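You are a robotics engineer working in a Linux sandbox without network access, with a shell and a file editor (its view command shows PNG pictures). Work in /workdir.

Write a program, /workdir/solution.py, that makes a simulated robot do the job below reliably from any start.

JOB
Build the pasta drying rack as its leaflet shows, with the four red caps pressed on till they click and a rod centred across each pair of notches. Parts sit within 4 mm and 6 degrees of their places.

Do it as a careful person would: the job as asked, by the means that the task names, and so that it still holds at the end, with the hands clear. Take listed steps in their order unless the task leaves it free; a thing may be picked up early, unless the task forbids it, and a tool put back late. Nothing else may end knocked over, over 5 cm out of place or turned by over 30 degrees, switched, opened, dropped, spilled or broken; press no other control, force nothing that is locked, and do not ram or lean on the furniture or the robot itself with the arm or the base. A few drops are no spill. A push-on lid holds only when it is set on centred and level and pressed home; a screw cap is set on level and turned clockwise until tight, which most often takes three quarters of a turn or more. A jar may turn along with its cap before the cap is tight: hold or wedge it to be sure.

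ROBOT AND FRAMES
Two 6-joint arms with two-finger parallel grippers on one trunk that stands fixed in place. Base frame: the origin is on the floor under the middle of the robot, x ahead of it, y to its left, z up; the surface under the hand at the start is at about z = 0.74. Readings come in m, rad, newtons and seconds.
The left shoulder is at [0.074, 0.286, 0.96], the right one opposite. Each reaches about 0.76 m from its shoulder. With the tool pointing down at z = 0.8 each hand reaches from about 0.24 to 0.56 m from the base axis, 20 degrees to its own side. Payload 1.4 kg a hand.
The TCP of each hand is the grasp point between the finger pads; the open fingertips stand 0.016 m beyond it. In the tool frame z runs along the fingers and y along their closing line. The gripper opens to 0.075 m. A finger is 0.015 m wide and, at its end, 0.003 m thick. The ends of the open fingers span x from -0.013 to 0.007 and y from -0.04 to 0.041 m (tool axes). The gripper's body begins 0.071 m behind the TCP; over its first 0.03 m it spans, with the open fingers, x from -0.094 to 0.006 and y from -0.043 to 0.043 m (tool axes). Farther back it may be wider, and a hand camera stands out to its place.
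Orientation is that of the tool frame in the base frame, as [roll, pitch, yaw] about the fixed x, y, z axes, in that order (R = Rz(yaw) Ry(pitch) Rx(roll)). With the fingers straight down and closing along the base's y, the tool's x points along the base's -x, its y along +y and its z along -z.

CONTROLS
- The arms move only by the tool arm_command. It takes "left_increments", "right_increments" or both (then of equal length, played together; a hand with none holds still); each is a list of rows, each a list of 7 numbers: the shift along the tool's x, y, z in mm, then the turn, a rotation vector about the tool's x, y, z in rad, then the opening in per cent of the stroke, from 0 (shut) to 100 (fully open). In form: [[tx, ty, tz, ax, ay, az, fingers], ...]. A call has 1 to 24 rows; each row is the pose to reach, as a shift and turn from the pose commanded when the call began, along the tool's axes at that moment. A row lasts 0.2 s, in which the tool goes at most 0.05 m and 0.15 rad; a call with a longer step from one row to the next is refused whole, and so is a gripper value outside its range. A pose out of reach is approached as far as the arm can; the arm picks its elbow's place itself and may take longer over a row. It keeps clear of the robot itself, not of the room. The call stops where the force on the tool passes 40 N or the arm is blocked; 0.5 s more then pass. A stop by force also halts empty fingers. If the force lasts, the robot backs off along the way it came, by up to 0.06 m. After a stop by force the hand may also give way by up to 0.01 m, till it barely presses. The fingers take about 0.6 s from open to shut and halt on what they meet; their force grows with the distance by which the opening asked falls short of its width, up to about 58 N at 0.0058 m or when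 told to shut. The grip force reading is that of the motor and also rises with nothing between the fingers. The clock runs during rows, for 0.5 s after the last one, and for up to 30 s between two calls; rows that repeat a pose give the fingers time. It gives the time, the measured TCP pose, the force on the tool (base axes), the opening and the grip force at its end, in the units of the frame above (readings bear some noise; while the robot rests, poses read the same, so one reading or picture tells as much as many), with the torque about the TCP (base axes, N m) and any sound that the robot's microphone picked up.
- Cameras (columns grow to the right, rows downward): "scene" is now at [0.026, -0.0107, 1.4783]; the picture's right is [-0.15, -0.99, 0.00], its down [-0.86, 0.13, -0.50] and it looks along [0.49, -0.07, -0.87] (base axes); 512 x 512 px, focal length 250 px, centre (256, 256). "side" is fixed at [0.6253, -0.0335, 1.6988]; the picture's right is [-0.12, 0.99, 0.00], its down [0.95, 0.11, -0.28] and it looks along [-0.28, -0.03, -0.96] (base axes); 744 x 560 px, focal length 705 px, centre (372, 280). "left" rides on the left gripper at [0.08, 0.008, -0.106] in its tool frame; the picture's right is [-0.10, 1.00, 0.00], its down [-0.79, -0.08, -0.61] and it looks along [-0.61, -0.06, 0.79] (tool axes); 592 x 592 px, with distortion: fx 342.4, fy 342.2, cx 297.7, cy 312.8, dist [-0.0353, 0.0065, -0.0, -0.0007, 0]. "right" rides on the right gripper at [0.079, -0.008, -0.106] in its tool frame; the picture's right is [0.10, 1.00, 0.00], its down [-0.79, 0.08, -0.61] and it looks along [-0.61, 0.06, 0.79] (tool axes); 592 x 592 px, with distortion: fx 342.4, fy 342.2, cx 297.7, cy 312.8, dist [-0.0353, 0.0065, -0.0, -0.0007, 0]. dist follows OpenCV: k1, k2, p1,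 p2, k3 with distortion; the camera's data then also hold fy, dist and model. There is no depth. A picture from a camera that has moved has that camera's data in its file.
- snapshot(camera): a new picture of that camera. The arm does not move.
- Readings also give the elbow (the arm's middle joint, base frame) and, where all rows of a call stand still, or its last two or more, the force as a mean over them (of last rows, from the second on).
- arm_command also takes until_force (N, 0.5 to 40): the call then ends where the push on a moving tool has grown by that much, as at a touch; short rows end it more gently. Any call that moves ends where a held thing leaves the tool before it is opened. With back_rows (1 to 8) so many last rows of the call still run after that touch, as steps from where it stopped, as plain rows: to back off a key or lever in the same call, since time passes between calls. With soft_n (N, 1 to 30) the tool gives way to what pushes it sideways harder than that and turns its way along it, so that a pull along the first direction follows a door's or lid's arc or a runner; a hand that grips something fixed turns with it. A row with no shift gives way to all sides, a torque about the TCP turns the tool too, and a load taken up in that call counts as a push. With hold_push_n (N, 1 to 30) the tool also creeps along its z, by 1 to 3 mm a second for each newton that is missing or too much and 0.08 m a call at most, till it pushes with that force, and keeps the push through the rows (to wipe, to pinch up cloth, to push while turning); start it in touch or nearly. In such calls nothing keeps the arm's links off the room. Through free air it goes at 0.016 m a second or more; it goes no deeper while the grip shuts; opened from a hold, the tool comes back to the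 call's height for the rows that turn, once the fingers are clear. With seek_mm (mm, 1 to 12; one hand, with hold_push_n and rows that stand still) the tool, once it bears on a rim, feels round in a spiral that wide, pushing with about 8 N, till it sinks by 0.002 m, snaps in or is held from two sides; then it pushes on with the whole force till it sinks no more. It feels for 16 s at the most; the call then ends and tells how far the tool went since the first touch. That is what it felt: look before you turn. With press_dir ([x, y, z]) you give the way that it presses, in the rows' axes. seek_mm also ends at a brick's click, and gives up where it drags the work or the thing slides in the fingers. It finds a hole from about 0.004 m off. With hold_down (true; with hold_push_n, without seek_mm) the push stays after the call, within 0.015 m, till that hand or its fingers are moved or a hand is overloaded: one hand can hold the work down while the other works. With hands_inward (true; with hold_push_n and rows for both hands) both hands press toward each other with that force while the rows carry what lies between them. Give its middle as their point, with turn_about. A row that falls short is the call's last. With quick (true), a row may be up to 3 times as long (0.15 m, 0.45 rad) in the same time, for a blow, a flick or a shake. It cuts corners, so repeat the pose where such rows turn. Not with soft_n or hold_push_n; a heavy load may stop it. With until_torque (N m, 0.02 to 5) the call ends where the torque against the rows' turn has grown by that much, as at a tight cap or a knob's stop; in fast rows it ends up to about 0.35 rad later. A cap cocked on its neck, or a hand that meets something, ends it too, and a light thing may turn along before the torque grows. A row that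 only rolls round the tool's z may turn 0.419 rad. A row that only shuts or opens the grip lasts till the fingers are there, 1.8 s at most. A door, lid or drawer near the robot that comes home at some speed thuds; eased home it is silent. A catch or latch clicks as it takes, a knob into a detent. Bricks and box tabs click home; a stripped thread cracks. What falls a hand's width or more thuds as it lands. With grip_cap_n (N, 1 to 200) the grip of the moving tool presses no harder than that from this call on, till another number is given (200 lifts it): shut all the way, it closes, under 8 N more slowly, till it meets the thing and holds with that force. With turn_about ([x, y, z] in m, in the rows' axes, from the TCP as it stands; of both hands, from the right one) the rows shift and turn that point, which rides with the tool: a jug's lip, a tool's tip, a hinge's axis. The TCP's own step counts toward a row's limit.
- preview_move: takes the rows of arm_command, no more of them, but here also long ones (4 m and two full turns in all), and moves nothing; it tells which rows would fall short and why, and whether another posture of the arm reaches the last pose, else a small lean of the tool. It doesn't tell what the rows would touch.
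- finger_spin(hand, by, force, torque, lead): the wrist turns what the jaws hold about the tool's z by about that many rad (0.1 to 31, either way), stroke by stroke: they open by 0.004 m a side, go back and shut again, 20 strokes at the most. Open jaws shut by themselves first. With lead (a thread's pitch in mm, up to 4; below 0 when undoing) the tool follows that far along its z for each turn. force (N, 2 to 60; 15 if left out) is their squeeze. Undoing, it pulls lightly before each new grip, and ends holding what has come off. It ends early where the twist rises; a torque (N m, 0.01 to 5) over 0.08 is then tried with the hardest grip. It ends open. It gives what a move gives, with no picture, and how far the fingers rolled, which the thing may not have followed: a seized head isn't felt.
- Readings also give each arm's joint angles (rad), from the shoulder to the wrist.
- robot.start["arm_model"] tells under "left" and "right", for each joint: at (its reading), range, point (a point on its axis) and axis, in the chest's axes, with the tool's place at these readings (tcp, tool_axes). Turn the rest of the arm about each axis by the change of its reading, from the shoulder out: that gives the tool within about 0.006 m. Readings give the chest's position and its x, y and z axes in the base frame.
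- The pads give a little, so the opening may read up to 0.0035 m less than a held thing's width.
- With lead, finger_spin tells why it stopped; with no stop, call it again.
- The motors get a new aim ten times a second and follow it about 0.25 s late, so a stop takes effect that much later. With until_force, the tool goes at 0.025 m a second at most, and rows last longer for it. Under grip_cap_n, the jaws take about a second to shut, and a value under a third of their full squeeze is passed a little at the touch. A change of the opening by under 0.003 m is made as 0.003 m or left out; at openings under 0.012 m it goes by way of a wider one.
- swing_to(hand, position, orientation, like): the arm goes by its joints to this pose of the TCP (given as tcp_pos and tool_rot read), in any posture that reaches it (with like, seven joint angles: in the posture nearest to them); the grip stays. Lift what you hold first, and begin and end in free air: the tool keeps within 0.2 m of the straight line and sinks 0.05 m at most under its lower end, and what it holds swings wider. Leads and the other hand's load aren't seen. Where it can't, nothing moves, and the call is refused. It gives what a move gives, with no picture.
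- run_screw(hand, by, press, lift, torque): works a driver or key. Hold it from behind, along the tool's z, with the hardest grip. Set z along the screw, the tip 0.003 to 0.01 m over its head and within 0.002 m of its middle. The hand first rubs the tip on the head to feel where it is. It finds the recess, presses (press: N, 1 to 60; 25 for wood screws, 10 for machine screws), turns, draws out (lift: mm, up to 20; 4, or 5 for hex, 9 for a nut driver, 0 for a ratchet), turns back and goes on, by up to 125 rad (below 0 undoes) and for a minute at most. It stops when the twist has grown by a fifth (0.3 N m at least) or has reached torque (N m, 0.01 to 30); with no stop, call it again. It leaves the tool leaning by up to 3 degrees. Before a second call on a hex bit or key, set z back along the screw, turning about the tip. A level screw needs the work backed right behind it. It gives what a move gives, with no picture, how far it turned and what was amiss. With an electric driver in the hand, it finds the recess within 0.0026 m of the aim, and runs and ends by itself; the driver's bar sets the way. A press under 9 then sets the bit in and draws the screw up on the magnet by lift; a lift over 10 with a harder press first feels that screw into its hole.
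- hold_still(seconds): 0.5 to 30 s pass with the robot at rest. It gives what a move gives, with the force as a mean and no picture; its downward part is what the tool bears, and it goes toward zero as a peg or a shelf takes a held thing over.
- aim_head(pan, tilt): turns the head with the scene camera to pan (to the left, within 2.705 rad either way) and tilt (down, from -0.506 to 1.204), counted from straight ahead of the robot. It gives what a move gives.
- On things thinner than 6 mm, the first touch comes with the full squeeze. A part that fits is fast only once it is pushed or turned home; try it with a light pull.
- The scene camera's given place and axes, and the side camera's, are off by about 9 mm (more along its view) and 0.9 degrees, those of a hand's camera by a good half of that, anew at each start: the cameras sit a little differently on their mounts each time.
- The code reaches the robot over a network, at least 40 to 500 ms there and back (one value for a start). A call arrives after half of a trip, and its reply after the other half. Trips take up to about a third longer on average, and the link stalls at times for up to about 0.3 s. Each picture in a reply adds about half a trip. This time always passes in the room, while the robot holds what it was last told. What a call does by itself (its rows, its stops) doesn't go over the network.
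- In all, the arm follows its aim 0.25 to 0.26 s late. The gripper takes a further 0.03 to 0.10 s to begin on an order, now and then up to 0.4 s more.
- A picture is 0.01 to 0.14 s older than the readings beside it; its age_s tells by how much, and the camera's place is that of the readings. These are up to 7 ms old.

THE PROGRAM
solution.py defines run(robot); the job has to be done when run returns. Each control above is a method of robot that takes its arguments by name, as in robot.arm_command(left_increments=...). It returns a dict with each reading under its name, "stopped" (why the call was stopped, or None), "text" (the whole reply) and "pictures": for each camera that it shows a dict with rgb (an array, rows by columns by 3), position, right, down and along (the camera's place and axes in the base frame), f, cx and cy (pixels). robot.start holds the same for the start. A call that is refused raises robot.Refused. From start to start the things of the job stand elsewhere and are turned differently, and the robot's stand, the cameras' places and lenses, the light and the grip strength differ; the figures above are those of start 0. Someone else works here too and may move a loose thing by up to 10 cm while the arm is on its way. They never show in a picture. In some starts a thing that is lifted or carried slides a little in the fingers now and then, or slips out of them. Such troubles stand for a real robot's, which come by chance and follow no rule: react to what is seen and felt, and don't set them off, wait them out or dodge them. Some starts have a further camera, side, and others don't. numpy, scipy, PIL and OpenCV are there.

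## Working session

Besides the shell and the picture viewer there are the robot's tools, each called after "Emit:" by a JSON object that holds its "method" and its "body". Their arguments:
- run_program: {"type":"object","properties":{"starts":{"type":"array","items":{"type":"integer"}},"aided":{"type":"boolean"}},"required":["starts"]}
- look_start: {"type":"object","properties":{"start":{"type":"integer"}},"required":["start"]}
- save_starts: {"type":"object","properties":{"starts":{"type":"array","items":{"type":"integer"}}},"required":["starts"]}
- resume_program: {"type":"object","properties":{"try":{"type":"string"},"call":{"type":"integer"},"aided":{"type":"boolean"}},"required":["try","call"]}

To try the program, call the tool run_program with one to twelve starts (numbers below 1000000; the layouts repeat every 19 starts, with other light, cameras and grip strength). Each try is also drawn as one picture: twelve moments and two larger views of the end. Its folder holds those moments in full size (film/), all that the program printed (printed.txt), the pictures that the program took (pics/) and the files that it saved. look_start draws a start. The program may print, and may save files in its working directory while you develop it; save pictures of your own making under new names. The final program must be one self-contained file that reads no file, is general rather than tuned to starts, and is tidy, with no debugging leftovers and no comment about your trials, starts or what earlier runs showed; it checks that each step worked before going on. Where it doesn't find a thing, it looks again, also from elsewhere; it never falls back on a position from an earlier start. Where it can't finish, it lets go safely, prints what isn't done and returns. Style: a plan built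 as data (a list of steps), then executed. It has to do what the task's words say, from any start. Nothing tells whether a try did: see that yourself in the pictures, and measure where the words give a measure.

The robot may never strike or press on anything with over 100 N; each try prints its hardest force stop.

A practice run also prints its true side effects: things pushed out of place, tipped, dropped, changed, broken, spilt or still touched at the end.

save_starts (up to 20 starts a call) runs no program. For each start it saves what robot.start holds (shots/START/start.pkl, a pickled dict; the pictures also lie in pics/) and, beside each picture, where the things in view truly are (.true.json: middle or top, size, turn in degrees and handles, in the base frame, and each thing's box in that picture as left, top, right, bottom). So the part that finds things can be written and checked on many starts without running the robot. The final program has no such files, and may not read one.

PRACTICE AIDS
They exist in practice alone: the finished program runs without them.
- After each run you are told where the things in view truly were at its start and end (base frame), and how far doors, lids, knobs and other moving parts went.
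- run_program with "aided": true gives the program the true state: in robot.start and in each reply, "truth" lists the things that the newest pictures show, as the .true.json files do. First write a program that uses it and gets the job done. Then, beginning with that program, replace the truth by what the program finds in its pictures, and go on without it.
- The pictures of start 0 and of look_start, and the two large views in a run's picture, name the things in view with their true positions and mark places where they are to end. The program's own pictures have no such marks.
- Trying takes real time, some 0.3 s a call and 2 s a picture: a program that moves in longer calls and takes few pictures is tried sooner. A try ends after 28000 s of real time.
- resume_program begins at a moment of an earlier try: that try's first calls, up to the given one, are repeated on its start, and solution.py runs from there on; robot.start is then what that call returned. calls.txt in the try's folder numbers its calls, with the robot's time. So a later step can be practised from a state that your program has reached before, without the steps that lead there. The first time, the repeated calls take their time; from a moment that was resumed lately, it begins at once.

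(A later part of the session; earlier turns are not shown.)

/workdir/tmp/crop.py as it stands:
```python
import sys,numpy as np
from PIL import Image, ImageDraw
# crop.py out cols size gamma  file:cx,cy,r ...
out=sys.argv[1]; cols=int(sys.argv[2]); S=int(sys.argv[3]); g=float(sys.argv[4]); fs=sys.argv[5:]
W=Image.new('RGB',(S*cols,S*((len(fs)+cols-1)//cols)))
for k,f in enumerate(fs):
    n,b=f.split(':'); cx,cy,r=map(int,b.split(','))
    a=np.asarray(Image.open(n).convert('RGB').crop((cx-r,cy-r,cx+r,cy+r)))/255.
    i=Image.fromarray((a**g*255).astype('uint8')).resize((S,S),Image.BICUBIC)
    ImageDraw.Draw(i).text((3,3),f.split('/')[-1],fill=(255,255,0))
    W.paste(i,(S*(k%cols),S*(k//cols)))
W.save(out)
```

Emit:
{"method": "run_program", "body": {"starts": [95,96,97,98,99,100,101,102,103,104,105,106], "aided": true}}

```text
start 95: the program ran to its end; ended at 1022 s after 632 calls; force stops 0; side effects: none; picture: runs/040_start95/film.png
truly, at the start (base frame, m): rack base middle [0.454, -0.064, 0.754], turned -90.0 degrees; rack post middle [0.373, -0.328, 0.848], turned -80.0 degrees; rack post middle [0.424, -0.318, 0.848], turned -80.0 degrees; rack post middle [0.475, -0.309, 0.848], turned -80.0 degrees; rack post middle [0.526, -0.299, 0.848], turned -80.0 degrees; notched rail middle [0.352, -0.084, 0.751], turned -91.0 degrees; notched rail middle [0.258, -0.04, 0.751], turned -77.0 degrees; drying rod middle [0.418, 0.234, 0.758], turned -95.0 degrees; drying rod middle [0.416, 0.207, 0.758], turned -95.0 degrees; drying rod middle [0.413, 0.18, 0.758], turned -95.0 degrees; drying rod middle [0.411, 0.153, 0.758], turned -95.0 degrees; drying rod middle [0.409, 0.126, 0.758], turned -95.0 degrees; drying rod middle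 [0.406, 0.099, 0.758], turned -95.0 degrees; post cap middle [0.233, -0.236, 0.75], turned 161.0 degrees; post cap middle [0.282, -0.227, 0.75], turned 61.0 degrees; post cap middle [0.249, -0.303, 0.75], turned 89.0 degrees
truly, at the end (base frame, m): rack base middle [0.454, -0.064, 0.754], turned -90.0 degrees; rack post middle [0.505, 0.047, 0.849], turned -29.0 degrees; rack post middle [0.506, -0.173, 0.849], turned -70.0 degrees; rack post middle [0.401, 0.046, 0.849], turned -29.0 degrees; rack post middle [0.403, -0.174, 0.849], turned -59.0 degrees; notched rail middle [0.506, -0.064, 0.929], turned -90.0 degrees; notched rail middle [0.402, -0.065, 0.929], turned -90.0 degrees; drying rod middle [0.454, -0.015, 0.935], turned -89.0 degrees; drying rod middle [0.454, -0.048, 0.935], turned -90.0 degrees; drying rod middle [0.454, -0.081, 0.935], turned -90.0 degrees; drying rod middle [0.455, -0.113, 0.935], turned -90.0 degrees; drying rod middle [0.456, -0.147, 0.935], turned -90.0 degrees; drying rod middle [0.453, 0.018, 0.935], turned -90.0 degrees; post cap middle [0.401, 0.046, 0.951], turned -150.0 degrees; post cap middle [0.505, 0.047, 0.951], turned 101.0 degrees; post cap middle [0.506, -0.173, 0.951], turned 30.0 degrees

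start 96: the program ran to its end; ended at 992 s after 644 calls; force stops 0; side effects: none; picture: runs/040_start96/film.png
truly, at the start (base frame, m): rack base middle [0.503, -0.074, 0.754], turned -93.0 degrees; rack post middle [0.398, -0.263, 0.848], turned -98.0 degrees; rack post middle [0.449, -0.27, 0.848], turned -98.0 degrees; rack post middle [0.501, -0.277, 0.848], turned -98.0 degrees; rack post middle [0.552, -0.285, 0.848], turned -98.0 degrees; notched rail middle [0.364, -0.095, 0.751], turned -87.0 degrees; notched rail middle [0.3, -0.078, 0.751], turned -93.0 degrees; drying rod middle [0.339, 0.228, 0.758], turned -84.0 degrees; drying rod middle [0.342, 0.201, 0.758], turned -84.0 degrees; drying rod middle [0.345, 0.175, 0.758], turned -84.0 degrees; drying rod middle [0.347, 0.148, 0.758], turned -84.0 degrees; drying rod middle [0.35, 0.121, 0.758], turned -84.0 degrees; drying rod middle [0.353, 0.094, 0.758], turned -84.0 degrees; post cap middle [0.655, -0.306, 0.75], turned 180.0 degrees; post cap middle [0.277, -0.255, 0.75], turned -63.0 degrees; post cap middle [0.308, -0.31, 0.75], turned -79.0 degrees
truly, at the end (base frame, m): rack base middle [0.489, 0.01, 0.754], turned -94.0 degrees; rack post middle [0.548, 0.117, 0.849], turned -60.0 degrees; rack post middle [0.533, -0.103, 0.849], turned -80.0 degrees; rack post middle [0.445, 0.123, 0.849], turned -61.0 degrees; rack post middle [0.43, -0.096, 0.849], turned -82.0 degrees; notched rail middle [0.541, 0.007, 0.929], turned -94.0 degrees; notched rail middle [0.437, 0.014, 0.929], turned -94.0 degrees; drying rod middle [0.251, -0.07, 0.746], turned -79.0 degrees; drying rod middle [0.237, 0.036, 0.746], turned -80.0 degrees; drying rod middle [0.255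, 0.019, 0.746], turned -83.0 degrees; drying rod middle [0.491, 0.015, 0.774], turned -8.0 degrees; drying rod middle [0.517, -0.016, 0.774], turned -4.0 degrees; drying rod middle [0.34, 0.093, 0.767], turned -84.0 degrees; post cap middle [0.43, -0.096, 0.951], turned -165.0 degrees; post cap middle [0.548, 0.117, 0.951], turned -13.0 degrees; post cap middle [0.445, 0.124, 0.951], turned 29.0 degrees
fit the rod 1: something is in the way of the right hand
fit the rod 1: something is in the way of the right hand
fit the rod 1: something is in the way of the right hand
fit the rod 1: something is in the way of the right hand
fit the rod 1: something is in the way of the right hand
fit the rod 1: something is in the way of the right hand
Not done: fit the rod 1; fit the rod 2; fit the rod 3; fit the rod 4; fit the rod 5; fit the rod 6; check the rack; take the hands away

start 97: the program ran to its end; ended at 1283 s after 684 calls; force stops 0; side effects: none; picture: runs/040_start97/film.png
truly, at the start (base frame, m): rack base middle [0.466, -0.072, 0.754], turned -90.0 degrees; rack post middle [0.437, -0.259, 0.848], turned -84.0 degrees; rack post middle [0.488, -0.254, 0.848], turned -84.0 degrees; rack post middle [0.54, -0.248, 0.848], turned -84.0 degrees; rack post middle [0.592, -0.243, 0.848], turned -84.0 degrees; notched rail middle [0.352, -0.069, 0.751], turned -94.0 degrees; notched rail middle [0.268, 0.017, 0.751], turned 74.0 degrees; drying rod middle [0.464, 0.227, 0.758], turned -92.0 degrees; drying rod middle [0.463, 0.2, 0.758], turned -92.0 degrees; drying rod middle [0.463, 0.173, 0.758], turned -92.0 degrees; drying rod middle [0.462, 0.146, 0.758], turned -92.0 degrees; drying rod middle [0.461, 0.119, 0.758], turned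 -92.0 degrees; drying rod middle [0.46, 0.092, 0.758], turned -92.0 degrees; post cap middle [0.266, -0.285, 0.75], turned 94.0 degrees; post cap middle [0.632, -0.187, 0.75], turned 74.0 degrees; post cap middle [0.376, -0.292, 0.75], turned 168.0 degrees
truly, at the end (base frame, m): rack base middle [0.465, -0.072, 0.754], turned -90.0 degrees; rack post middle [0.518, 0.038, 0.849], turned -56.0 degrees; rack post middle [0.517, -0.182, 0.849], turned -87.0 degrees; rack post middle [0.414, 0.038, 0.849], turned -45.0 degrees; rack post middle [0.413, -0.182, 0.849], turned -77.0 degrees; notched rail middle [0.517, -0.072, 0.929], turned -90.0 degrees; notched rail middle [0.413, -0.071, 0.929], turned 90.0 degrees; drying rod middle [0.465, -0.023, 0.935], turned -91.0 degrees; drying rod middle [0.466, -0.055, 0.935], turned -90.0 degrees; drying rod middle [0.466, -0.089, 0.935], turned -91.0 degrees; drying rod middle [0.466, -0.122, 0.935], turned -91.0 degrees; drying rod middle [0.465, -0.154, 0.935], turned -91.0 degrees; drying rod middle [0.465, 0.01, 0.935], turned -91.0 degrees; post cap middle [0.414, 0.038, 0.951], turned 62.0 degrees; post cap middle [0.413, -0.182, 0.951], turned 30.0 degrees; post cap middle [0.517, -0.182, 0.951], turned -164.0 degrees

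start 98: the program ran to its end; ended at 1270 s after 692 calls; force stops 0; side effects: none; picture: runs/040_start98/film.png
truly, at the start (base frame, m): rack base middle [0.474, -0.029, 0.754], turned -101.0 degrees; rack post middle [0.402, -0.215, 0.848], turned -92.0 degrees; rack post middle [0.453, -0.217, 0.848], turned -92.0 degrees; rack post middle [0.505, -0.219, 0.848], turned -92.0 degrees; rack post middle [0.557, -0.221, 0.848], turned -92.0 degrees; notched rail middle [0.337, -0.03, 0.751], turned -91.0 degrees; notched rail middle [0.272, -0.068, 0.751], turned -86.0 degrees; drying rod middle [0.485, 0.284, 0.758], turned -89.0 degrees; drying rod middle [0.485, 0.257, 0.758], turned -89.0 degrees; drying rod middle [0.485, 0.23, 0.758], turned -89.0 degrees; drying rod middle [0.485, 0.203, 0.758], turned -89.0 degrees; drying rod middle [0.486, 0.176, 0.758], turned -89.0 degrees; drying rod middle [0.486, 0.149, 0.758], turned -89.0 degrees; post cap middle [0.323, -0.218, 0.75], turned -2.0 degrees; post cap middle [0.405, -0.304, 0.75], turned 142.0 degrees; post cap middle [0.603, -0.131, 0.75], turned 162.0 degrees
truly, at the end (base frame, m): rack base middle [0.474, -0.029, 0.754], turned -101.0 degrees; rack post middle [0.546, 0.069, 0.849], turned -65.0 degrees; rack post middle [0.505, -0.147, 0.849], turned -94.0 degrees; rack post middle [0.444, 0.088, 0.849], turned -52.0 degrees; rack post middle [0.403, -0.128, 0.849], turned -74.0 degrees; notched rail middle [0.424, -0.02, 0.929], turned -101.0 degrees; notched rail middle [0.526, -0.039, 0.929], turned -101.0 degrees; drying rod middle [0.459, -0.11, 0.935], turned -101.0 degrees; drying rod middle [0.471, -0.046, 0.935], turned -101.0 degrees; drying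 rod middle [0.466, -0.079, 0.935], turned -101.0 degrees; drying rod middle [0.478, -0.014, 0.935], turned -101.0 degrees; drying rod middle [0.483, 0.019, 0.935], turned -101.0 degrees; drying rod middle [0.489, 0.052, 0.935], turned -101.0 degrees; post cap middle [0.444, 0.088, 0.951], turned 42.0 degrees; post cap middle [0.505, -0.147, 0.951], turned 169.0 degrees; post cap middle [0.403, -0.128, 0.951], turned 120.0 degrees

start 99: the program ran to its end; ended at 1152 s after 759 calls; force stops 0; side effects: none; picture: runs/040_start99/film.png
truly, at the start (base frame, m): rack base middle [0.458, -0.073, 0.754], turned -91.0 degrees; rack post middle [0.388, -0.288, 0.848], turned -87.0 degrees; rack post middle [0.44, -0.286, 0.848], turned -87.0 degrees; rack post middle [0.492, -0.283, 0.848], turned -87.0 degrees; rack post middle [0.544, -0.28, 0.848], turned -87.0 degrees; notched rail middle [0.348, -0.081, 0.751], turned -89.0 degrees; notched rail middle [0.245, -0.03, 0.751], turned -94.0 degrees; drying rod middle [0.48, 0.227, 0.758], turned -83.0 degrees; drying rod middle [0.483, 0.2, 0.758], turned -83.0 degrees; drying rod middle [0.487, 0.173, 0.758], turned -83.0 degrees; drying rod middle [0.49, 0.146, 0.758], turned -83.0 degrees; drying rod middle [0.493, 0.119, 0.758], turned -83.0 degrees; drying rod middle [0.496, 0.093, 0.758], turned -83.0 degrees; post cap middle [0.314, -0.272, 0.75], turned -163.0 degrees; post cap middle [0.237, -0.231, 0.75], turned -109.0 degrees; post cap middle [0.601, -0.312, 0.75], turned 142.0 degrees
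truly, at the end (base frame, m): rack base middle [0.459, -0.073, 0.754], turned -91.0 degrees; rack post middle [0.512, 0.037, 0.849], turned -46.0 degrees; rack post middle [0.509, -0.183, 0.849], turned -69.0 degrees; rack post middle [0.408, 0.038, 0.849], turned -47.0 degrees; rack post middle [0.406, -0.182, 0.849], turned -68.0 degrees; notched rail middle [0.511, -0.074, 0.929], turned -91.0 degrees; notched rail middle [0.406, -0.072, 0.929], turned -91.0 degrees; drying rod middle [0.459, -0.023, 0.935], turned -91.0 degrees; drying rod middle [0.459, -0.056, 0.935], turned -91.0 degrees; drying rod middle [0.46, -0.09, 0.935], turned -91.0 degrees; drying rod middle [0.458, -0.122, 0.935], turned -91.0 degrees; drying rod middle [0.457, -0.156, 0.935], turned -91.0 degrees; drying rod middle [0.459, 0.009, 0.935], turned -91.0 degrees; post cap middle [0.509, -0.183, 0.951], turned 166.0 degrees; post cap middle [0.512, 0.037, 0.951], turned -48.0 degrees; post cap middle [0.408, 0.038, 0.951], turned -170.0 degrees

start 100: the program ran to its end; ended at 1145 s after 693 calls; force stops 0; side effects: none; picture: runs/040_start100/film.png
truly, at the start (base frame, m): rack base middle [0.472, -0.034, 0.754], turned -95.0 degrees; rack post middle [0.374, -0.21, 0.848], turned -94.0 degrees; rack post middle [0.426, -0.214, 0.848], turned -94.0 degrees; rack post middle [0.478, -0.218, 0.848], turned -94.0 degrees; rack post middle [0.53, -0.222, 0.848], turned -94.0 degrees; notched rail middle [0.343, -0.018, 0.751], turned -92.0 degrees; notched rail middle [0.279, 0.026, 0.751], turned -96.0 degrees; drying rod middle [0.458, 0.283, 0.758], turned -90.0 degrees; drying rod middle [0.458, 0.256, 0.758], turned -90.0 degrees; drying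 rod middle [0.458, 0.229, 0.758], turned -90.0 degrees; drying rod middle [0.458, 0.202, 0.758], turned -90.0 degrees; drying rod middle [0.458, 0.175, 0.758], turned -90.0 degrees; drying rod middle [0.458, 0.148, 0.758], turned -90.0 degrees; post cap middle [0.242, -0.251, 0.75], turned -93.0 degrees; post cap middle [0.458, -0.276, 0.75], turned 176.0 degrees; post cap middle [0.536, -0.298, 0.75], turned -6.0 degrees
truly, at the end (base frame, m): rack base middle [0.472, -0.034, 0.754], turned -95.0 degrees; rack post middle [0.533, 0.071, 0.849], turned -69.0 degrees; rack post middle [0.514, -0.148, 0.849], turned -77.0 degrees; rack post middle [0.43, 0.08, 0.849], turned -58.0 degrees; rack post middle [0.41, -0.139, 0.85], turned -79.0 degrees; notched rail middle [0.524, -0.039, 0.929], turned -95.0 degrees; notched rail middle [0.421, -0.03, 0.929], turned -95.0 degrees; drying rod middle [0.471, -0.051, 0.935], turned -95.0 degrees; drying rod middle [0.475, 0.015, 0.935], turned -95.0 degrees; drying rod middle [0.468, -0.084, 0.935], turned -95.0 degrees; drying rod middle [0.466, -0.117, 0.935], turned -95.0 degrees; drying rod middle [0.473, -0.018, 0.935], turned -95.0 degrees; drying rod middle [0.479, 0.048, 0.935], turned -95.0 degrees; post cap middle [0.43, 0.08, 0.951], turned -36.0 degrees; post cap middle [0.514, -0.148, 0.951], turned 175.0 degrees; post cap middle [0.41, -0.139, 0.951], turned 32.0 degrees

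start 101: the program ran to its end; ended at 1096 s after 685 calls; force stops 0; side effects: none; picture: runs/040_start101/film.png
truly, at the start (base frame, m): rack base middle [0.469, -0.091, 0.754], turned -91.0 degrees; rack post middle [0.393, -0.269, 0.848], turned -90.0 degrees; rack post middle [0.445, -0.269, 0.848], turned -90.0 degrees; rack post middle [0.497, -0.269, 0.848], turned -90.0 degrees; rack post middle [0.549, -0.27, 0.848], turned -90.0 degrees; notched rail middle [0.358, -0.086, 0.751], turned -95.0 degrees; notched rail middle [0.284, -0.082, 0.751], turned -93.0 degrees; drying rod middle [0.43, 0.225, 0.758], turned -102.0 degrees; drying rod middle [0.424, 0.199, 0.758], turned -102.0 degrees; drying rod middle [0.418, 0.172, 0.758], turned -102.0 degrees; drying rod middle [0.413, 0.146, 0.758], turned -102.0 degrees; drying rod middle [0.407, 0.12, 0.758], turned -102.0 degrees; drying rod middle [0.401, 0.093, 0.758], turned -102.0 degrees; post cap middle [0.4, -0.335, 0.75], turned -117.0 degrees; post cap middle [0.608, -0.309, 0.75], turned 174.0 degrees; post cap middle [0.598, -0.061, 0.75], turned -60.0 degrees
truly, at the end (base frame, m): rack base middle [0.469, -0.091, 0.754], turned -91.0 degrees; rack post middle [0.523, 0.018, 0.849], turned -61.0 degrees; rack post middle [0.52, -0.202, 0.849], turned -71.0 degrees; rack post middle [0.418, 0.019, 0.849], turned -60.0 degrees; rack post middle [0.416, -0.201, 0.849], turned -80.0 degrees; notched rail middle [0.521, -0.091, 0.929], turned -91.0 degrees; notched rail middle [0.417, -0.091, 0.929], turned -91.0 degrees; drying rod middle [0.47, -0.042, 0.935], turned -90.0 degrees; drying rod middle [0.47, -0.074, 0.935], turned -90.0 degrees; drying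 rod middle [0.471, -0.008, 0.935], turned -90.0 degrees; drying rod middle [0.47, -0.108, 0.935], turned -90.0 degrees; drying rod middle [0.467, -0.174, 0.935], turned -90.0 degrees; drying rod middle [0.467, -0.141, 0.935], turned -90.0 degrees; post cap middle [0.52, -0.202, 0.951], turned -97.0 degrees; post cap middle [0.418, 0.019, 0.951], turned 76.0 degrees; post cap middle [0.416, -0.201, 0.951], turned -176.0 degrees

start 102: the program ran to its end; ended at 1194 s after 673 calls; force stops 0; side effects: none; picture: runs/040_start102/film.png
truly, at the start (base frame, m): rack base middle [0.406, -0.087, 0.754], turned -89.0 degrees; rack post middle [0.275, -0.28, 0.848], turned -84.0 degrees; rack post middle [0.327, -0.274, 0.848], turned -84.0 degrees; rack post middle [0.379, -0.269, 0.848], turned -84.0 degrees; rack post middle [0.431, -0.263, 0.848], turned -84.0 degrees; notched rail middle [0.293, -0.054, 0.751], turned -88.0 degrees; notched rail middle [0.23, 0.005, 0.751], turned -92.0 degrees; drying rod middle [0.414, 0.219, 0.758], turned -85.0 degrees; drying rod middle [0.416, 0.192, 0.758], turned -85.0 degrees; drying rod middle [0.419, 0.165, 0.758], turned -85.0 degrees; drying rod middle [0.421, 0.139, 0.758], turned -85.0 degrees; drying rod middle [0.424, 0.112, 0.758], turned -85.0 degrees; drying rod middle [0.427, 0.085, 0.758], turned -85.0 degrees; post cap middle [0.534, -0.227, 0.75], turned 89.0 degrees; post cap middle [0.633, -0.308, 0.75], turned -131.0 degrees; post cap middle [0.489, -0.29, 0.75], turned -19.0 degrees
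truly, at the end (base frame, m): rack base middle [0.409, -0.107, 0.754], turned -92.0 degrees; rack post middle [0.466, 0.0, 0.85], turned -67.0 degrees; rack post middle [0.456, -0.22, 0.85], turned -79.0 degrees; rack post middle [0.36, 0.005, 0.85], turned -61.0 degrees; rack post middle [0.351, -0.215, 0.85], turned -83.0 degrees; notched rail middle [0.461, -0.11, 0.929], turned -92.0 degrees; notched rail middle [0.354, -0.105, 0.929], turned -92.0 degrees; drying rod middle [0.41, -0.059, 0.935], turned -93.0 degrees; drying rod middle [0.409, -0.091, 0.935], turned -93.0 degrees; drying rod middle [0.407, -0.124, 0.935], turned -93.0 degrees; drying rod middle [0.407, -0.157, 0.935], turned -93.0 degrees; drying rod middle [0.405, -0.19, 0.935], turned -93.0 degrees; drying rod middle [0.412, -0.025, 0.935], turned -93.0 degrees; post cap middle [0.359, 0.005, 0.951], turned 91.0 degrees; post cap middle [0.349, -0.215, 0.951], turned -121.0 degrees; post cap middle [0.466, 0.0, 0.951], turned 28.0 degrees
fit the rod 6: the rod is not where it was
check the rack: not in place: rod 1

start 103: the program ran to its end; ended at 1128 s after 694 calls; force stops 0; side effects: none; picture: runs/040_start103/film.png
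truly, at the start (base frame, m): rack base middle [0.507, -0.14, 0.754], turned -87.0 degrees; rack post middle [0.432, -0.315, 0.848], turned -90.0 degrees; rack post middle [0.484, -0.315, 0.848], turned -90.0 degrees; rack post middle [0.536, -0.315, 0.848], turned -90.0 degrees; rack post middle [0.588, -0.315, 0.848], turned -90.0 degrees; notched rail middle [0.405, -0.13, 0.751], turned -90.0 degrees; notched rail middle [0.332, -0.081, 0.751], turned -101.0 degrees; drying rod middle [0.489, 0.176, 0.758], turned -79.0 degrees; drying rod middle [0.495, 0.15, 0.758], turned -79.0 degrees; drying rod middle [0.5, 0.123, 0.758], turned -79.0 degrees; drying rod middle [0.505, 0.097, 0.758], turned -79.0 degrees; drying rod middle [0.51, 0.07, 0.758], turned -79.0 degrees; drying rod middle [0.516, 0.044, 0.758], turned -79.0 degrees; post cap middle [0.332, -0.33, 0.75], turned 142.0 degrees; post cap middle [0.379, -0.302, 0.75], turned 4.0 degrees; post cap middle [0.589, -0.382, 0.75], turned 50.0 degrees
truly, at the end (base frame, m): rack base middle [0.507, -0.14, 0.754], turned -87.0 degrees; rack post middle [0.553, -0.027, 0.849], turned -55.0 degrees; rack post middle [0.565, -0.247, 0.849], turned -97.0 degrees; rack post middle [0.449, -0.033, 0.849], turned -55.0 degrees; rack post middle [0.461, -0.253, 0.849], turned -86.0 degrees; notched rail middle [0.559, -0.137, 0.929], turned -87.0 degrees; notched rail middle [0.455, -0.143, 0.929], turned -87.0 degrees; drying rod middle [0.502, -0.058, 0.935], turned -87.0 degrees; drying rod middle [0.503, -0.091, 0.935], turned -87.0 degrees; drying rod middle [0.507, -0.156, 0.935], turned -87.0 degrees; drying rod middle [0.508, -0.19, 0.935], turned -87.0 degrees; drying rod middle [0.511, -0.222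, 0.935], turned -87.0 degrees; drying rod middle [0.505, -0.124, 0.935], turned -87.0 degrees; post cap middle [0.449, -0.033, 0.951], turned -144.0 degrees; post cap middle [0.565, -0.247, 0.951], turned -9.0 degrees; post cap middle [0.553, -0.027, 0.951], turned 75.0 degrees

start 104: the program ran to its end; ended at 1343 s after 816 calls; force stops 0; side effects: none; picture: runs/040_start104/film.png
truly, at the start (base frame, m): rack base middle [0.455, -0.028, 0.754], turned -91.0 degrees; rack post middle [0.4, -0.2, 0.848], turned -91.0 degrees; rack post middle [0.452, -0.201, 0.848], turned -91.0 degrees; rack post middle [0.504, -0.202, 0.848], turned -91.0 degrees; rack post middle [0.556, -0.203, 0.848], turned -91.0 degrees; notched rail middle [0.346, -0.032, 0.751], turned -95.0 degrees; notched rail middle [0.277, -0.026, 0.751], turned -87.0 degrees; drying rod middle [0.526, 0.276, 0.758], turned -102.0 degrees; drying rod middle [0.521, 0.25, 0.758], turned -102.0 degrees; drying rod middle [0.515, 0.224, 0.758], turned -102.0 degrees; drying rod middle [0.51, 0.197, 0.758], turned -102.0 degrees; drying rod middle [0.504, 0.171, 0.758], turned -102.0 degrees; drying rod middle [0.498, 0.144, 0.758], turned -102.0 degrees; post cap middle [0.381, -0.26, 0.75], turned 171.0 degrees; post cap middle [0.597, -0.269, 0.75], turned -101.0 degrees; post cap middle [0.458, -0.273, 0.75], turned 148.0 degrees
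truly, at the end (base frame, m): rack base middle [0.451, -0.068, 0.754], turned -95.0 degrees; rack post middle [0.513, 0.036, 0.849], turned -82.0 degrees; rack post middle [0.493, -0.183, 0.849], turned -107.0 degrees; rack post middle [0.41, 0.046, 0.85], turned -61.0 degrees; rack post middle [0.389, -0.173, 0.849], turned -89.0 degrees; notched rail middle [0.503, -0.073, 0.929], turned -96.0 degrees; notched rail middle [0.399, -0.063, 0.929], turned -95.0 degrees; drying rod middle [0.456, -0.018, 0.935], turned -96.0 degrees; drying rod middle [0.454, -0.052, 0.935], turned -96.0 degrees; drying rod middle [0.451, -0.084, 0.935], turned -96.0 degrees; drying rod middle [0.447, -0.117, 0.935], turned -96.0 degrees; drying rod middle [0.443, -0.15, 0.935], turned -96.0 degrees; drying rod middle [0.459, 0.014, 0.935], turned -96.0 degrees; post cap middle [0.493, -0.183, 0.951], turned 177.0 degrees; post cap middle [0.41, 0.046, 0.951], turned -68.0 degrees; post cap middle [0.513, 0.036, 0.951], turned 167.0 degrees
fit the rod 5: the rack is not where it was
check the rack: not in place: rod 3

start 105: the program ran to its end; ended at 1150 s after 689 calls; force stops 0; side effects: none; picture: runs/040_start105/film.png
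truly, at the start (base frame, m): rack base middle [0.429, -0.016, 0.754], turned -89.0 degrees; rack post middle [0.377, -0.243, 0.848], turned -80.0 degrees; rack post middle [0.428, -0.234, 0.848], turned -80.0 degrees; rack post middle [0.479, -0.225, 0.848], turned -80.0 degrees; rack post middle [0.531, -0.217, 0.848], turned -80.0 degrees; notched rail middle [0.298, -0.023, 0.751], turned -87.0 degrees; notched rail middle [0.225, -0.023, 0.751], turned -82.0 degrees; drying rod middle [0.409, 0.282, 0.758], turned -94.0 degrees; drying rod middle [0.407, 0.255, 0.758], turned -94.0 degrees; drying rod middle [0.405, 0.228, 0.758], turned -94.0 degrees; drying rod middle [0.402, 0.201, 0.758], turned -94.0 degrees; drying rod middle [0.4, 0.174, 0.758], turned -94.0 degrees; drying rod middle [0.398, 0.147, 0.758], turned -94.0 degrees; post cap middle [0.185, -0.222, 0.75], turned 160.0 degrees; post cap middle [0.323, -0.237, 0.75], turned -3.0 degrees; post cap middle [0.555, 0.048, 0.75], turned 77.0 degrees
truly, at the end (base frame, m): rack base middle [0.429, -0.016, 0.754], turned -89.0 degrees; rack post middle [0.48, 0.094, 0.849], turned -49.0 degrees; rack post middle [0.482, -0.126, 0.849], turned -69.0 degrees; rack post middle [0.376, 0.093, 0.849], turned -39.0 degrees; rack post middle [0.378, -0.127, 0.849], turned -60.0 degrees; notched rail middle [0.481, -0.016, 0.929], turned -90.0 degrees; notched rail middle [0.377, -0.017, 0.929], turned -89.0 degrees; drying rod middle [0.429, -0.032, 0.935], turned -90.0 degrees; drying rod middle [0.428, 0.001, 0.935], turned -90.0 degrees; drying rod middle [0.428, -0.099, 0.935], turned -89.0 degrees; drying rod middle [0.429, -0.066, 0.935], turned -90.0 degrees; drying rod middle [0.428, 0.033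, 0.935], turned -90.0 degrees; drying rod middle [0.427, 0.066, 0.935], turned -90.0 degrees; post cap middle [0.378, -0.127, 0.951], turned -129.0 degrees; post cap middle [0.482, -0.126, 0.951], turned -2.0 degrees; post cap middle [0.376, 0.093, 0.951], turned 119.0 degrees

start 106: the program ran to its end; ended at 1218 s after 684 calls; force stops 0; side effects: none; picture: runs/040_start106/film.png
truly, at the start (base frame, m): rack base middle [0.474, -0.08, 0.754], turned -93.0 degrees; rack post middle [0.335, -0.286, 0.848], turned -105.0 degrees; rack post middle [0.385, -0.299, 0.848], turned -105.0 degrees; rack post middle [0.435, -0.312, 0.848], turned -105.0 degrees; rack post middle [0.486, -0.326, 0.848], turned -105.0 degrees; notched rail middle [0.347, -0.068, 0.751], turned -93.0 degrees; notched rail middle [0.269, 0.002, 0.751], turned -73.0 degrees; drying rod middle [0.48, 0.227, 0.758], turned -99.0 degrees; drying rod middle [0.476, 0.201, 0.758], turned -99.0 degrees; drying rod middle [0.472, 0.174, 0.758], turned -99.0 degrees; drying rod middle [0.468, 0.147, 0.758], turned -99.0 degrees; drying rod middle [0.464, 0.121, 0.758], turned -99.0 degrees; drying rod middle [0.459, 0.094, 0.758], turned -99.0 degrees; post cap middle [0.579, -0.274, 0.75], turned -132.0 degrees; post cap middle [0.617, -0.344, 0.75], turned -108.0 degrees; post cap middle [0.241, -0.278, 0.75], turned -96.0 degrees
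truly, at the end (base frame, m): rack base middle [0.474, -0.08, 0.754], turned -93.0 degrees; rack post middle [0.531, 0.028, 0.849], turned -65.0 degrees; rack post middle [0.521, -0.192, 0.849], turned -87.0 degrees; rack post middle [0.427, 0.033, 0.85], turned -68.0 degrees; rack post middle [0.417, -0.188, 0.849], turned -87.0 degrees; notched rail middle [0.526, -0.082, 0.929], turned -93.0 degrees; notched rail middle [0.422, -0.077, 0.929], turned -93.0 degrees; drying rod middle [0.477, -0.031, 0.935], turned -92.0 degrees; drying rod middle [0.477, 0.003, 0.935], turned -93.0 degrees; drying rod middle [0.474, -0.064, 0.935], turned -92.0 degrees; drying rod middle [0.474, -0.097, 0.935], turned -92.0 degrees; drying rod middle [0.472, -0.13, 0.935], turned -92.0 degrees; drying rod middle [0.47, -0.162, 0.935], turned -92.0 degrees; post cap middle [0.521, -0.192, 0.951], turned -105.0 degrees; post cap middle [0.427, 0.033, 0.951], turned -51.0 degrees; post cap middle [0.417, -0.188, 0.951], turned -148.0 degrees
```

```bash
cd /workdir; python3 tmp/s.py 040 2>&1 | cut -c1-260; sed -n '/===== 12 /,$p' runs/040_start96/notes.txt | cut -c1-220 | head -120
```

```text
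040_start95 last 20 t ('1022', '307.5') pecks {} X {17: 2, 19: 1} 8[213]lay
040_start96 last 13 t ('991.7', '362.5') pecks {5: 2} X {13: 50} 8[221]lay 9[301]slid[0, 0, 0, 2, -45, -1] 9[327]blocked 
    13[495] TROUBLE fit the rod 1 something is in the way of the right hand 
    13[519] TROUBLE fit the rod 1 something is in the way of the right hand 
    13[540] TROUBLE fit the rod 1 something is in the way of the right hand 
    13[563] TROUBLE fit the rod 1 something is in the way of the right hand 
    13[591] TROUBLE fit the rod 1 something is in the way of the right hand 
    13[613] TROUBLE fit the rod 1 something is in the way of the right hand 13[618]slid[-4, 0, 8, 0, -109, -2] 13[620]load False 13[622]slid[-2, 0, 8, 0, -20, -1] 13[626]slid[0, 0, 4, 0, 18, -4]
040_start97 last 20 t ('1283', '344') pecks {4: 3, 12: 2} X {12: 1, 13: 3, 14: 1} 1[36]lay 8[264]lay 12[461]slid[1, 0, -1, 0, -53, 0]
040_start98 last 20 t ('1270', '328.6') pecks {} X {} 1[36]lay 2[66]lay 2[89]lay 5[227]slid[3, 0, 5, 2, 4, 0] 9[390]blocked 18[666]slid[1, 0, 2, -1, 167, -3]
040_start99 last 20 t ('1152', '371.8') pecks {3: 11, 16: 2} X {19: 1} 8[331]lay
040_start100 last 20 t ('1145', '383.9') pecks {3: 5, 6: 2} X {12: 1, 13: 1, 14: 1, 18: 2} 8[278]lay
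040_start101 last 20 t ('1096', '347.4') pecks {} X {12: 2, 13: 1, 16: 1} 1[36]lay 8[270]lay
040_start102 last 20 t ('1194', '355.5') pecks {} X {} 2[36]lay 2[62]lay 
    18[587] TROUBLE fit the rod 6 the rod is not where it was 
    19[639] TROUBLE check the rack not in place: rod 1
040_start103 last 20 t ('1128', '306.8') pecks {10: 2} X {10: 1, 13: 1, 19: 1} 
040_start104 last 20 t ('1343', '451') pecks {3: 2, 9: 2, 12: 2} X {10: 3, 12: 3, 14: 1, 15: 1, 17: 1, 19: 2} 8[263]lay 9[382]blocked 12[497]slid[1, 0, 0, -2, -103, -2] 12[499]slid[-1, 0, 0, 3, 102, -2] 
    17[696] TROUBLE fit the rod 5 the rack is not where it was 
    19[786] TROUBLE check the rack not in place: rod 3
040_start105 last 20 t ('1150', '342.8') pecks {} X {} 2[36]lay 2[63]lay 12[412]lay
040_start106 last 20 t ('1218', '385.7') pecks {6: 2} X {10: 1, 12: 1, 13: 3, 19: 2} 1[36]lay 3[82]slid[1, 0, 3, -2, 6, 1] 8[259]lay
[438] ===== 12 fit the near right cap clock 649.4 cpu 201.9
[438]  choice right -0.58 [649.1, -308.4, 740.1] tilt 32 spin 0.00
[442]   seen True [-0.0, 0.0, -0.0]
[444]   seen True [-0.0, -0.0, -0.0]
[444]   miss [[3.4, -1.1, 12.6]]
[446]   seen True [0.0, 0.0, -0.0]
[446]   miss [[2.0, -0.5, 8.7]]
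[448]   seen True [-0.0, -0.0, -0.0]
[448]   miss [[0.4, -0.1, 4.1]]
[450]   seen True [0.0, 0.0, -0.0]
[450]   miss [[-2.5, 0.5, -1.2]]
[452]   seen True [-0.0, 0.0, -0.0]
[452]   miss [[-1.2, 0.7, -2.5]]
[455]   seen True [0.0, 0.0, -0.0]
[455]   at grasp [-1.1, 0.1, 0.5]
[456]   shut 20.8 [1.7, -0.1, 0.0]
[458]   load True [-0.1, 0.2, 0.3, 0.6, -15.4, -2.4] opening 20.8
[461]   rack oooooooooo
[461]   load True [-0.1, 0.0, 0.1, 1.4, 7.1, -6.5] opening 20.8
[463]   rack oooooooooo
[463]   load True [-0.1, 0.0, 0.0, -0.5, 8.2, -3.5] opening 20.8
[463]   miss [[0.1, 1.1, 12.0], [0.2, 1.2, 12.0]]
[465]   rack oooooooooo
[465]   load True [0.0, -0.0, -0.0, -0.2, 3.0, -1.0] opening 20.8
[465]   miss [[0.2, 0.9, 5.5], [0.2, 0.9, 5.5]]
[467]   rack oooooooooo
[467]   load True [0.0, -0.0, -0.0, -0.0, -0.1, 1.4] opening 20.8
[467]   miss [[0.3, -0.1, -0.4], [0.4, -0.1, -0.4]]
[469]   rack oooooooooo
[469]   load True [0.2, -0.0, -0.3, -0.9, -5.4, 0.2] opening 20.8
[469]   entered [[-0.6, -0.8, 4.4], [-0.7, -1.0, 4.4]]
[469] truth cap[-0.1, 0.3, -0.1]
[470]   pressed 8 [-3.9, -1.9, 0.0] [-0.3, -0.9, 6.4] ['stops so far: 1']
[471]   pressed 14 [-3.8, -0.5, -1.7] [1.0, -0.2, 13.5] ['stops so far: 1']
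[472]   pressed 20 [-4.0, -1.3, -4.7] [-1.9, -0.9, 18.7] ['heard: snap', 'stops so far: 1']
[476]   rack ooooooooooo
[476]   left [[-1.1, -0.6, 1.5], [-1.2, -0.7, 1.5]]
[476] truth cap[0.9, 0.2, -0.3]
[476] ===== 13 fit the rod 1 clock 704.6 cpu 218.1
[476]  choice right -0.43 [346.4, 92.8, 757.7] tilt 8 spin 0.00
[480]   seen True [-0.0, 0.0, -0.0]
[482]   seen True [0.0, -0.0, -0.0]
[482]   miss [[-1.3, -2.4, 4.7]]
[484]   seen True [0.0, 0.0, -0.0]
[484]   miss [[-1.2, -1.1, -1.9]]
[486]   seen True [0.0, -0.0, 0.0]
[486]   miss [[-0.4, 0.2, -1.3]]
[489]   seen True [0.0, -0.0, 0.0]
[489]   at grasp [-0.8, -0.9, -1.4]
[490]   shut 11.1 [-0.9, -0.3, -1.5]
[492]   load True [0.3, 0.1, -1.0, -0.7, -3.2, 2.8] opening 11.1
[495] TROUBLE fit the rod 1 something is in the way of the right hand
[496]   load True [0.0, 0.0, 0.0, -0.2, -1.0, -0.2] opening 11.1
[497]   over 8 [-2.7, -2.9, 70.7]
[498]   swings [0.86, 0.67, 0.68, 0.26, 0.3, 0.32, 0.2, 0.23, 0.13, 0.19, 0.13, 0.23, 0.19, 0.14, 0.19, 0.22]
[500]   rack ooooooXX..o
[500]   load True [-0.1, 0.0, 0.1, -0.0, -0.8, -0.1] opening 11.1
[502]   rack ooooooXX..o
[502]   load True [-0.0, 0.0, 0.1, -0.0, 0.2, -0.0] opening 11.1
[502]   miss [[-1.2, -2.0, 10.2], [-1.2, -2.5, 9.6]]
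[504]   rack ooooooXX..o
[504]   load True [-0.0, -0.0, 0.0, -0.0, -0.0, 0.0] opening 11.1
[504]   miss [[-1.3, -2.1, 10.0], [-1.3, -1.6, 10.4]]
[506]   rack ooooooXX..o
[506]   load True [-0.1, 0.0, 0.2, 0.0, -0.6, 0.0] opening 11.1
[506]   miss [[-1.1, -1.9, 9.7], [-0.9, 0.4, 10.1]]
[508]   rack ooooooXX..o
[508]   load True [-0.0, 0.0, 0.1, -0.0, -0.0, -0.0] opening 11.1
[508]   miss [[-0.1, 1.4, 6.8], [-0.2, -0.0, 7.2]]
[510]   rack ooooooXX..o
[510]   load True [0.0, 0.0, -0.0, 0.0, 0.5, -0.0] opening 11.1
[510]   miss [[0.3, 1.1, 6.4], [0.2, 0.4, 6.9]]
[512]   rack ooXoooXX..o
[512]   load True [-0.0, -0.0, 0.0, 0.0, 0.2, 0.1] opening 11.1
[512]   miss [[0.4, 1.1, 6.1], [0.4, 0.4, 6.8]]
[514]   rack ooXoooXX..o
[514]   load True [-0.0, -0.0, 0.0, 0.0, 0.2, 0.0] opening 11.1
[514]   miss [[0.7, 1.1, 5.9], [0.6, 0.3, 6.8]]
[516]   rack ooooooXX..o
[516]   load True [0.0, -0.0, -0.0, 0.0, 0.5, 0.0] opening 11.1
[516]   miss [[0.6, 1.0, 5.7], [0.5, -0.2, 7.3]]
[518]   rack ooooooXX..o
[518]   load True [-0.0, 0.0, 0.0, -0.0, 0.4, 0.0] opening 11.1
[518]   miss [[0.7, 1.0, 5.4], [0.6, -0.4, 7.4]]
[519] TROUBLE fit the rod 1 something is in the way of the right hand
[520]   load True [-0.1, 0.1, 0.5, 0.0, 4.8, 0.1] opening 11.1
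[521]   over 9 [-4.1, -1.5, 92.9]
[522]   swings [0.84, 0.79, 0.69, 0.65, 0.37, 0.25, 0.2, 0.19, 0.15, 0.19, 0.14, 0.11, 0.12, 0.22, 0.29, 0.22, 0.19]
[525]   rack ooooooXo..o
[525]   load True [0.1, -0.0, -0.4, -0.1, 3.2, -0.3] opening 11.1
[527]   rack ooooooXo..o
[527]   load True [-0.0, -0.0, 0.1, -0.0, -0.3, -0.0] opening 11.1
[527]   miss [[3.5, 3.2, 7.8], [3.5, 3.4, 9.0]]
[529]   rack oooXooXo..o
[529]   load True [0.0, -0.0, 0.0, -0.0, 0.2, -0.1] opening 11.1
[529]   miss [[1.6, 2.7, 7.5], [1.6, 2.8, 9.4]]
[531]   rack ooooooXo..o
[531]   load True [0.0, 0.0, -0.1, -0.0, 0.7, -0.2] opening 11.1
[531]   miss [[1.9, 2.6, 7.5], [1.8, 2.3, 9.5]]
[533]   rack ooooooXo..o
[533]   load True [-0.0, 0.0, 0.0, -0.0, 0.3, -0.1] opening 11.1
[533]   miss [[1.2, 2.5, 7.7], [1.1, 1.0, 8.9]]
[535]   rack ooooooXo..o
[535]   load True [0.0, 0.0, -0.0, -0.0, 0.4, -0.0] opening 11.1
[535]   miss [[0.7, 2.0, 7.6], [0.6, 1.3, 8.5]]
[537]   rack ooooooXo..o
[537]   load True [0.0, -0.0, -0.1, -0.0, 0.7, -0.1] opening 11.1
[537]   miss [[0.7, 1.7, 7.5], [0.7, 1.2, 8.4]]
[539]   rack ooooooXo..o
[539]   load True [0.0, -0.0, -0.1, 0.0, 0.7, 0.0] opening 11.1
[539]   miss [[0.6, 1.8, 7.5], [0.6, 1.4, 8.8]]
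[540] TROUBLE fit the rod 1 something is in the way of the right hand
[541]   load True [0.0, -0.0, -0.0, 0.0, 0.5, 0.1] opening 11.1
[542]   over 9 [2.3, -1.5, 70.6]
[543]   swings [0.81, 0.79, 0.57, 0.33, 0.46, 0.39, 0.21, 0.18, 0.16, 0.21, 0.17, 0.22, 0.12, 0.15, 0.12, 0.2]
[546]   rack oXoooooo..o
[546]   load True [0.0, -0.0, -0.3, 0.0, 0.9, 0.2] opening 11.1
[548]   rack oXXooooo..o
[548]   load True [0.0, 0.0, -0.1, -0.0, 1.5, -0.3] opening 11.1
[548]   miss [[2.8, 0.4, 6.4], [2.8, 0.9, 6.6]]
```

View /workdir/runs/040_start96/film.png

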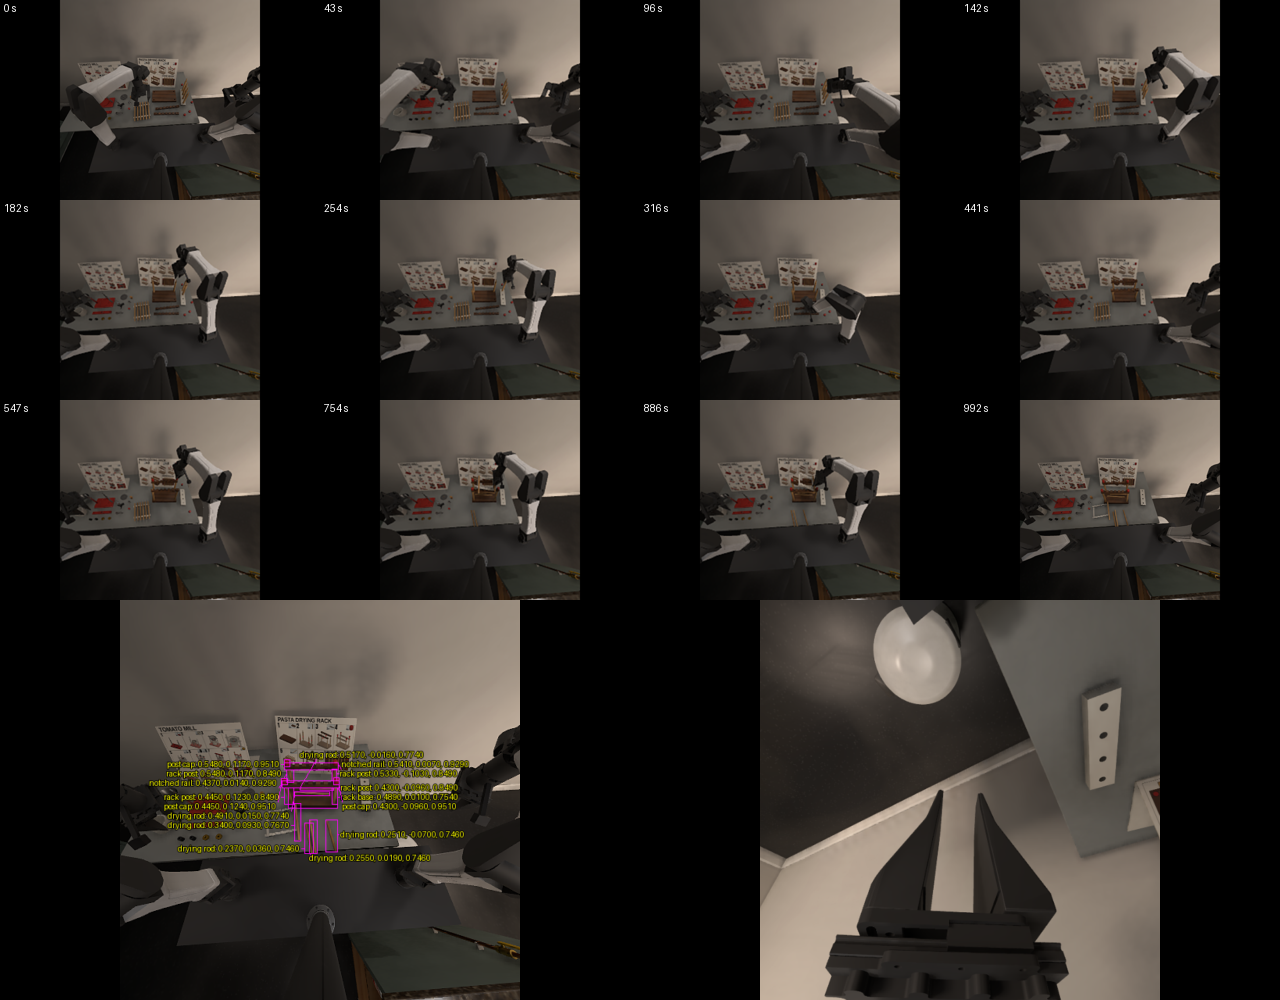

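```bash
cd /workdir && export OMP_NUM_THREADS=1; cat tmp/pic.py; python3 tmp/pic.py 040_start96 3 440 0.7 480 489 492 496 498 500; grep -E "^(490|491|492|493|494|495) " runs/040_start96/calls.txt
```

```text
"""pic.py RUN cols size gamma  n:cx,cy,r ...  (n = my call count)"""
import sys,subprocess; sys.path.insert(0,'/workdir'); import replay
r=replay.Replay(sys.argv[1]); a=[]
for x in sys.argv[5:]:
    n,b=(x.split(':')+['296,296,296'])[:2]; k=int(n)-r.first; k=max(j for j in r.file if j<=k); a.append(r.file[k]+':'+b)
subprocess.run(['python3','/workdir/tmp/crop.py','/workdir/tmp/m.png',*sys.argv[2:5],*a])
490 725.0 s arm_command
491 727.6 s arm_command
492 727.7 s snapshot
493 730.0 s arm_command
494 732.8 s arm_command
495 734.0 s arm_command
```

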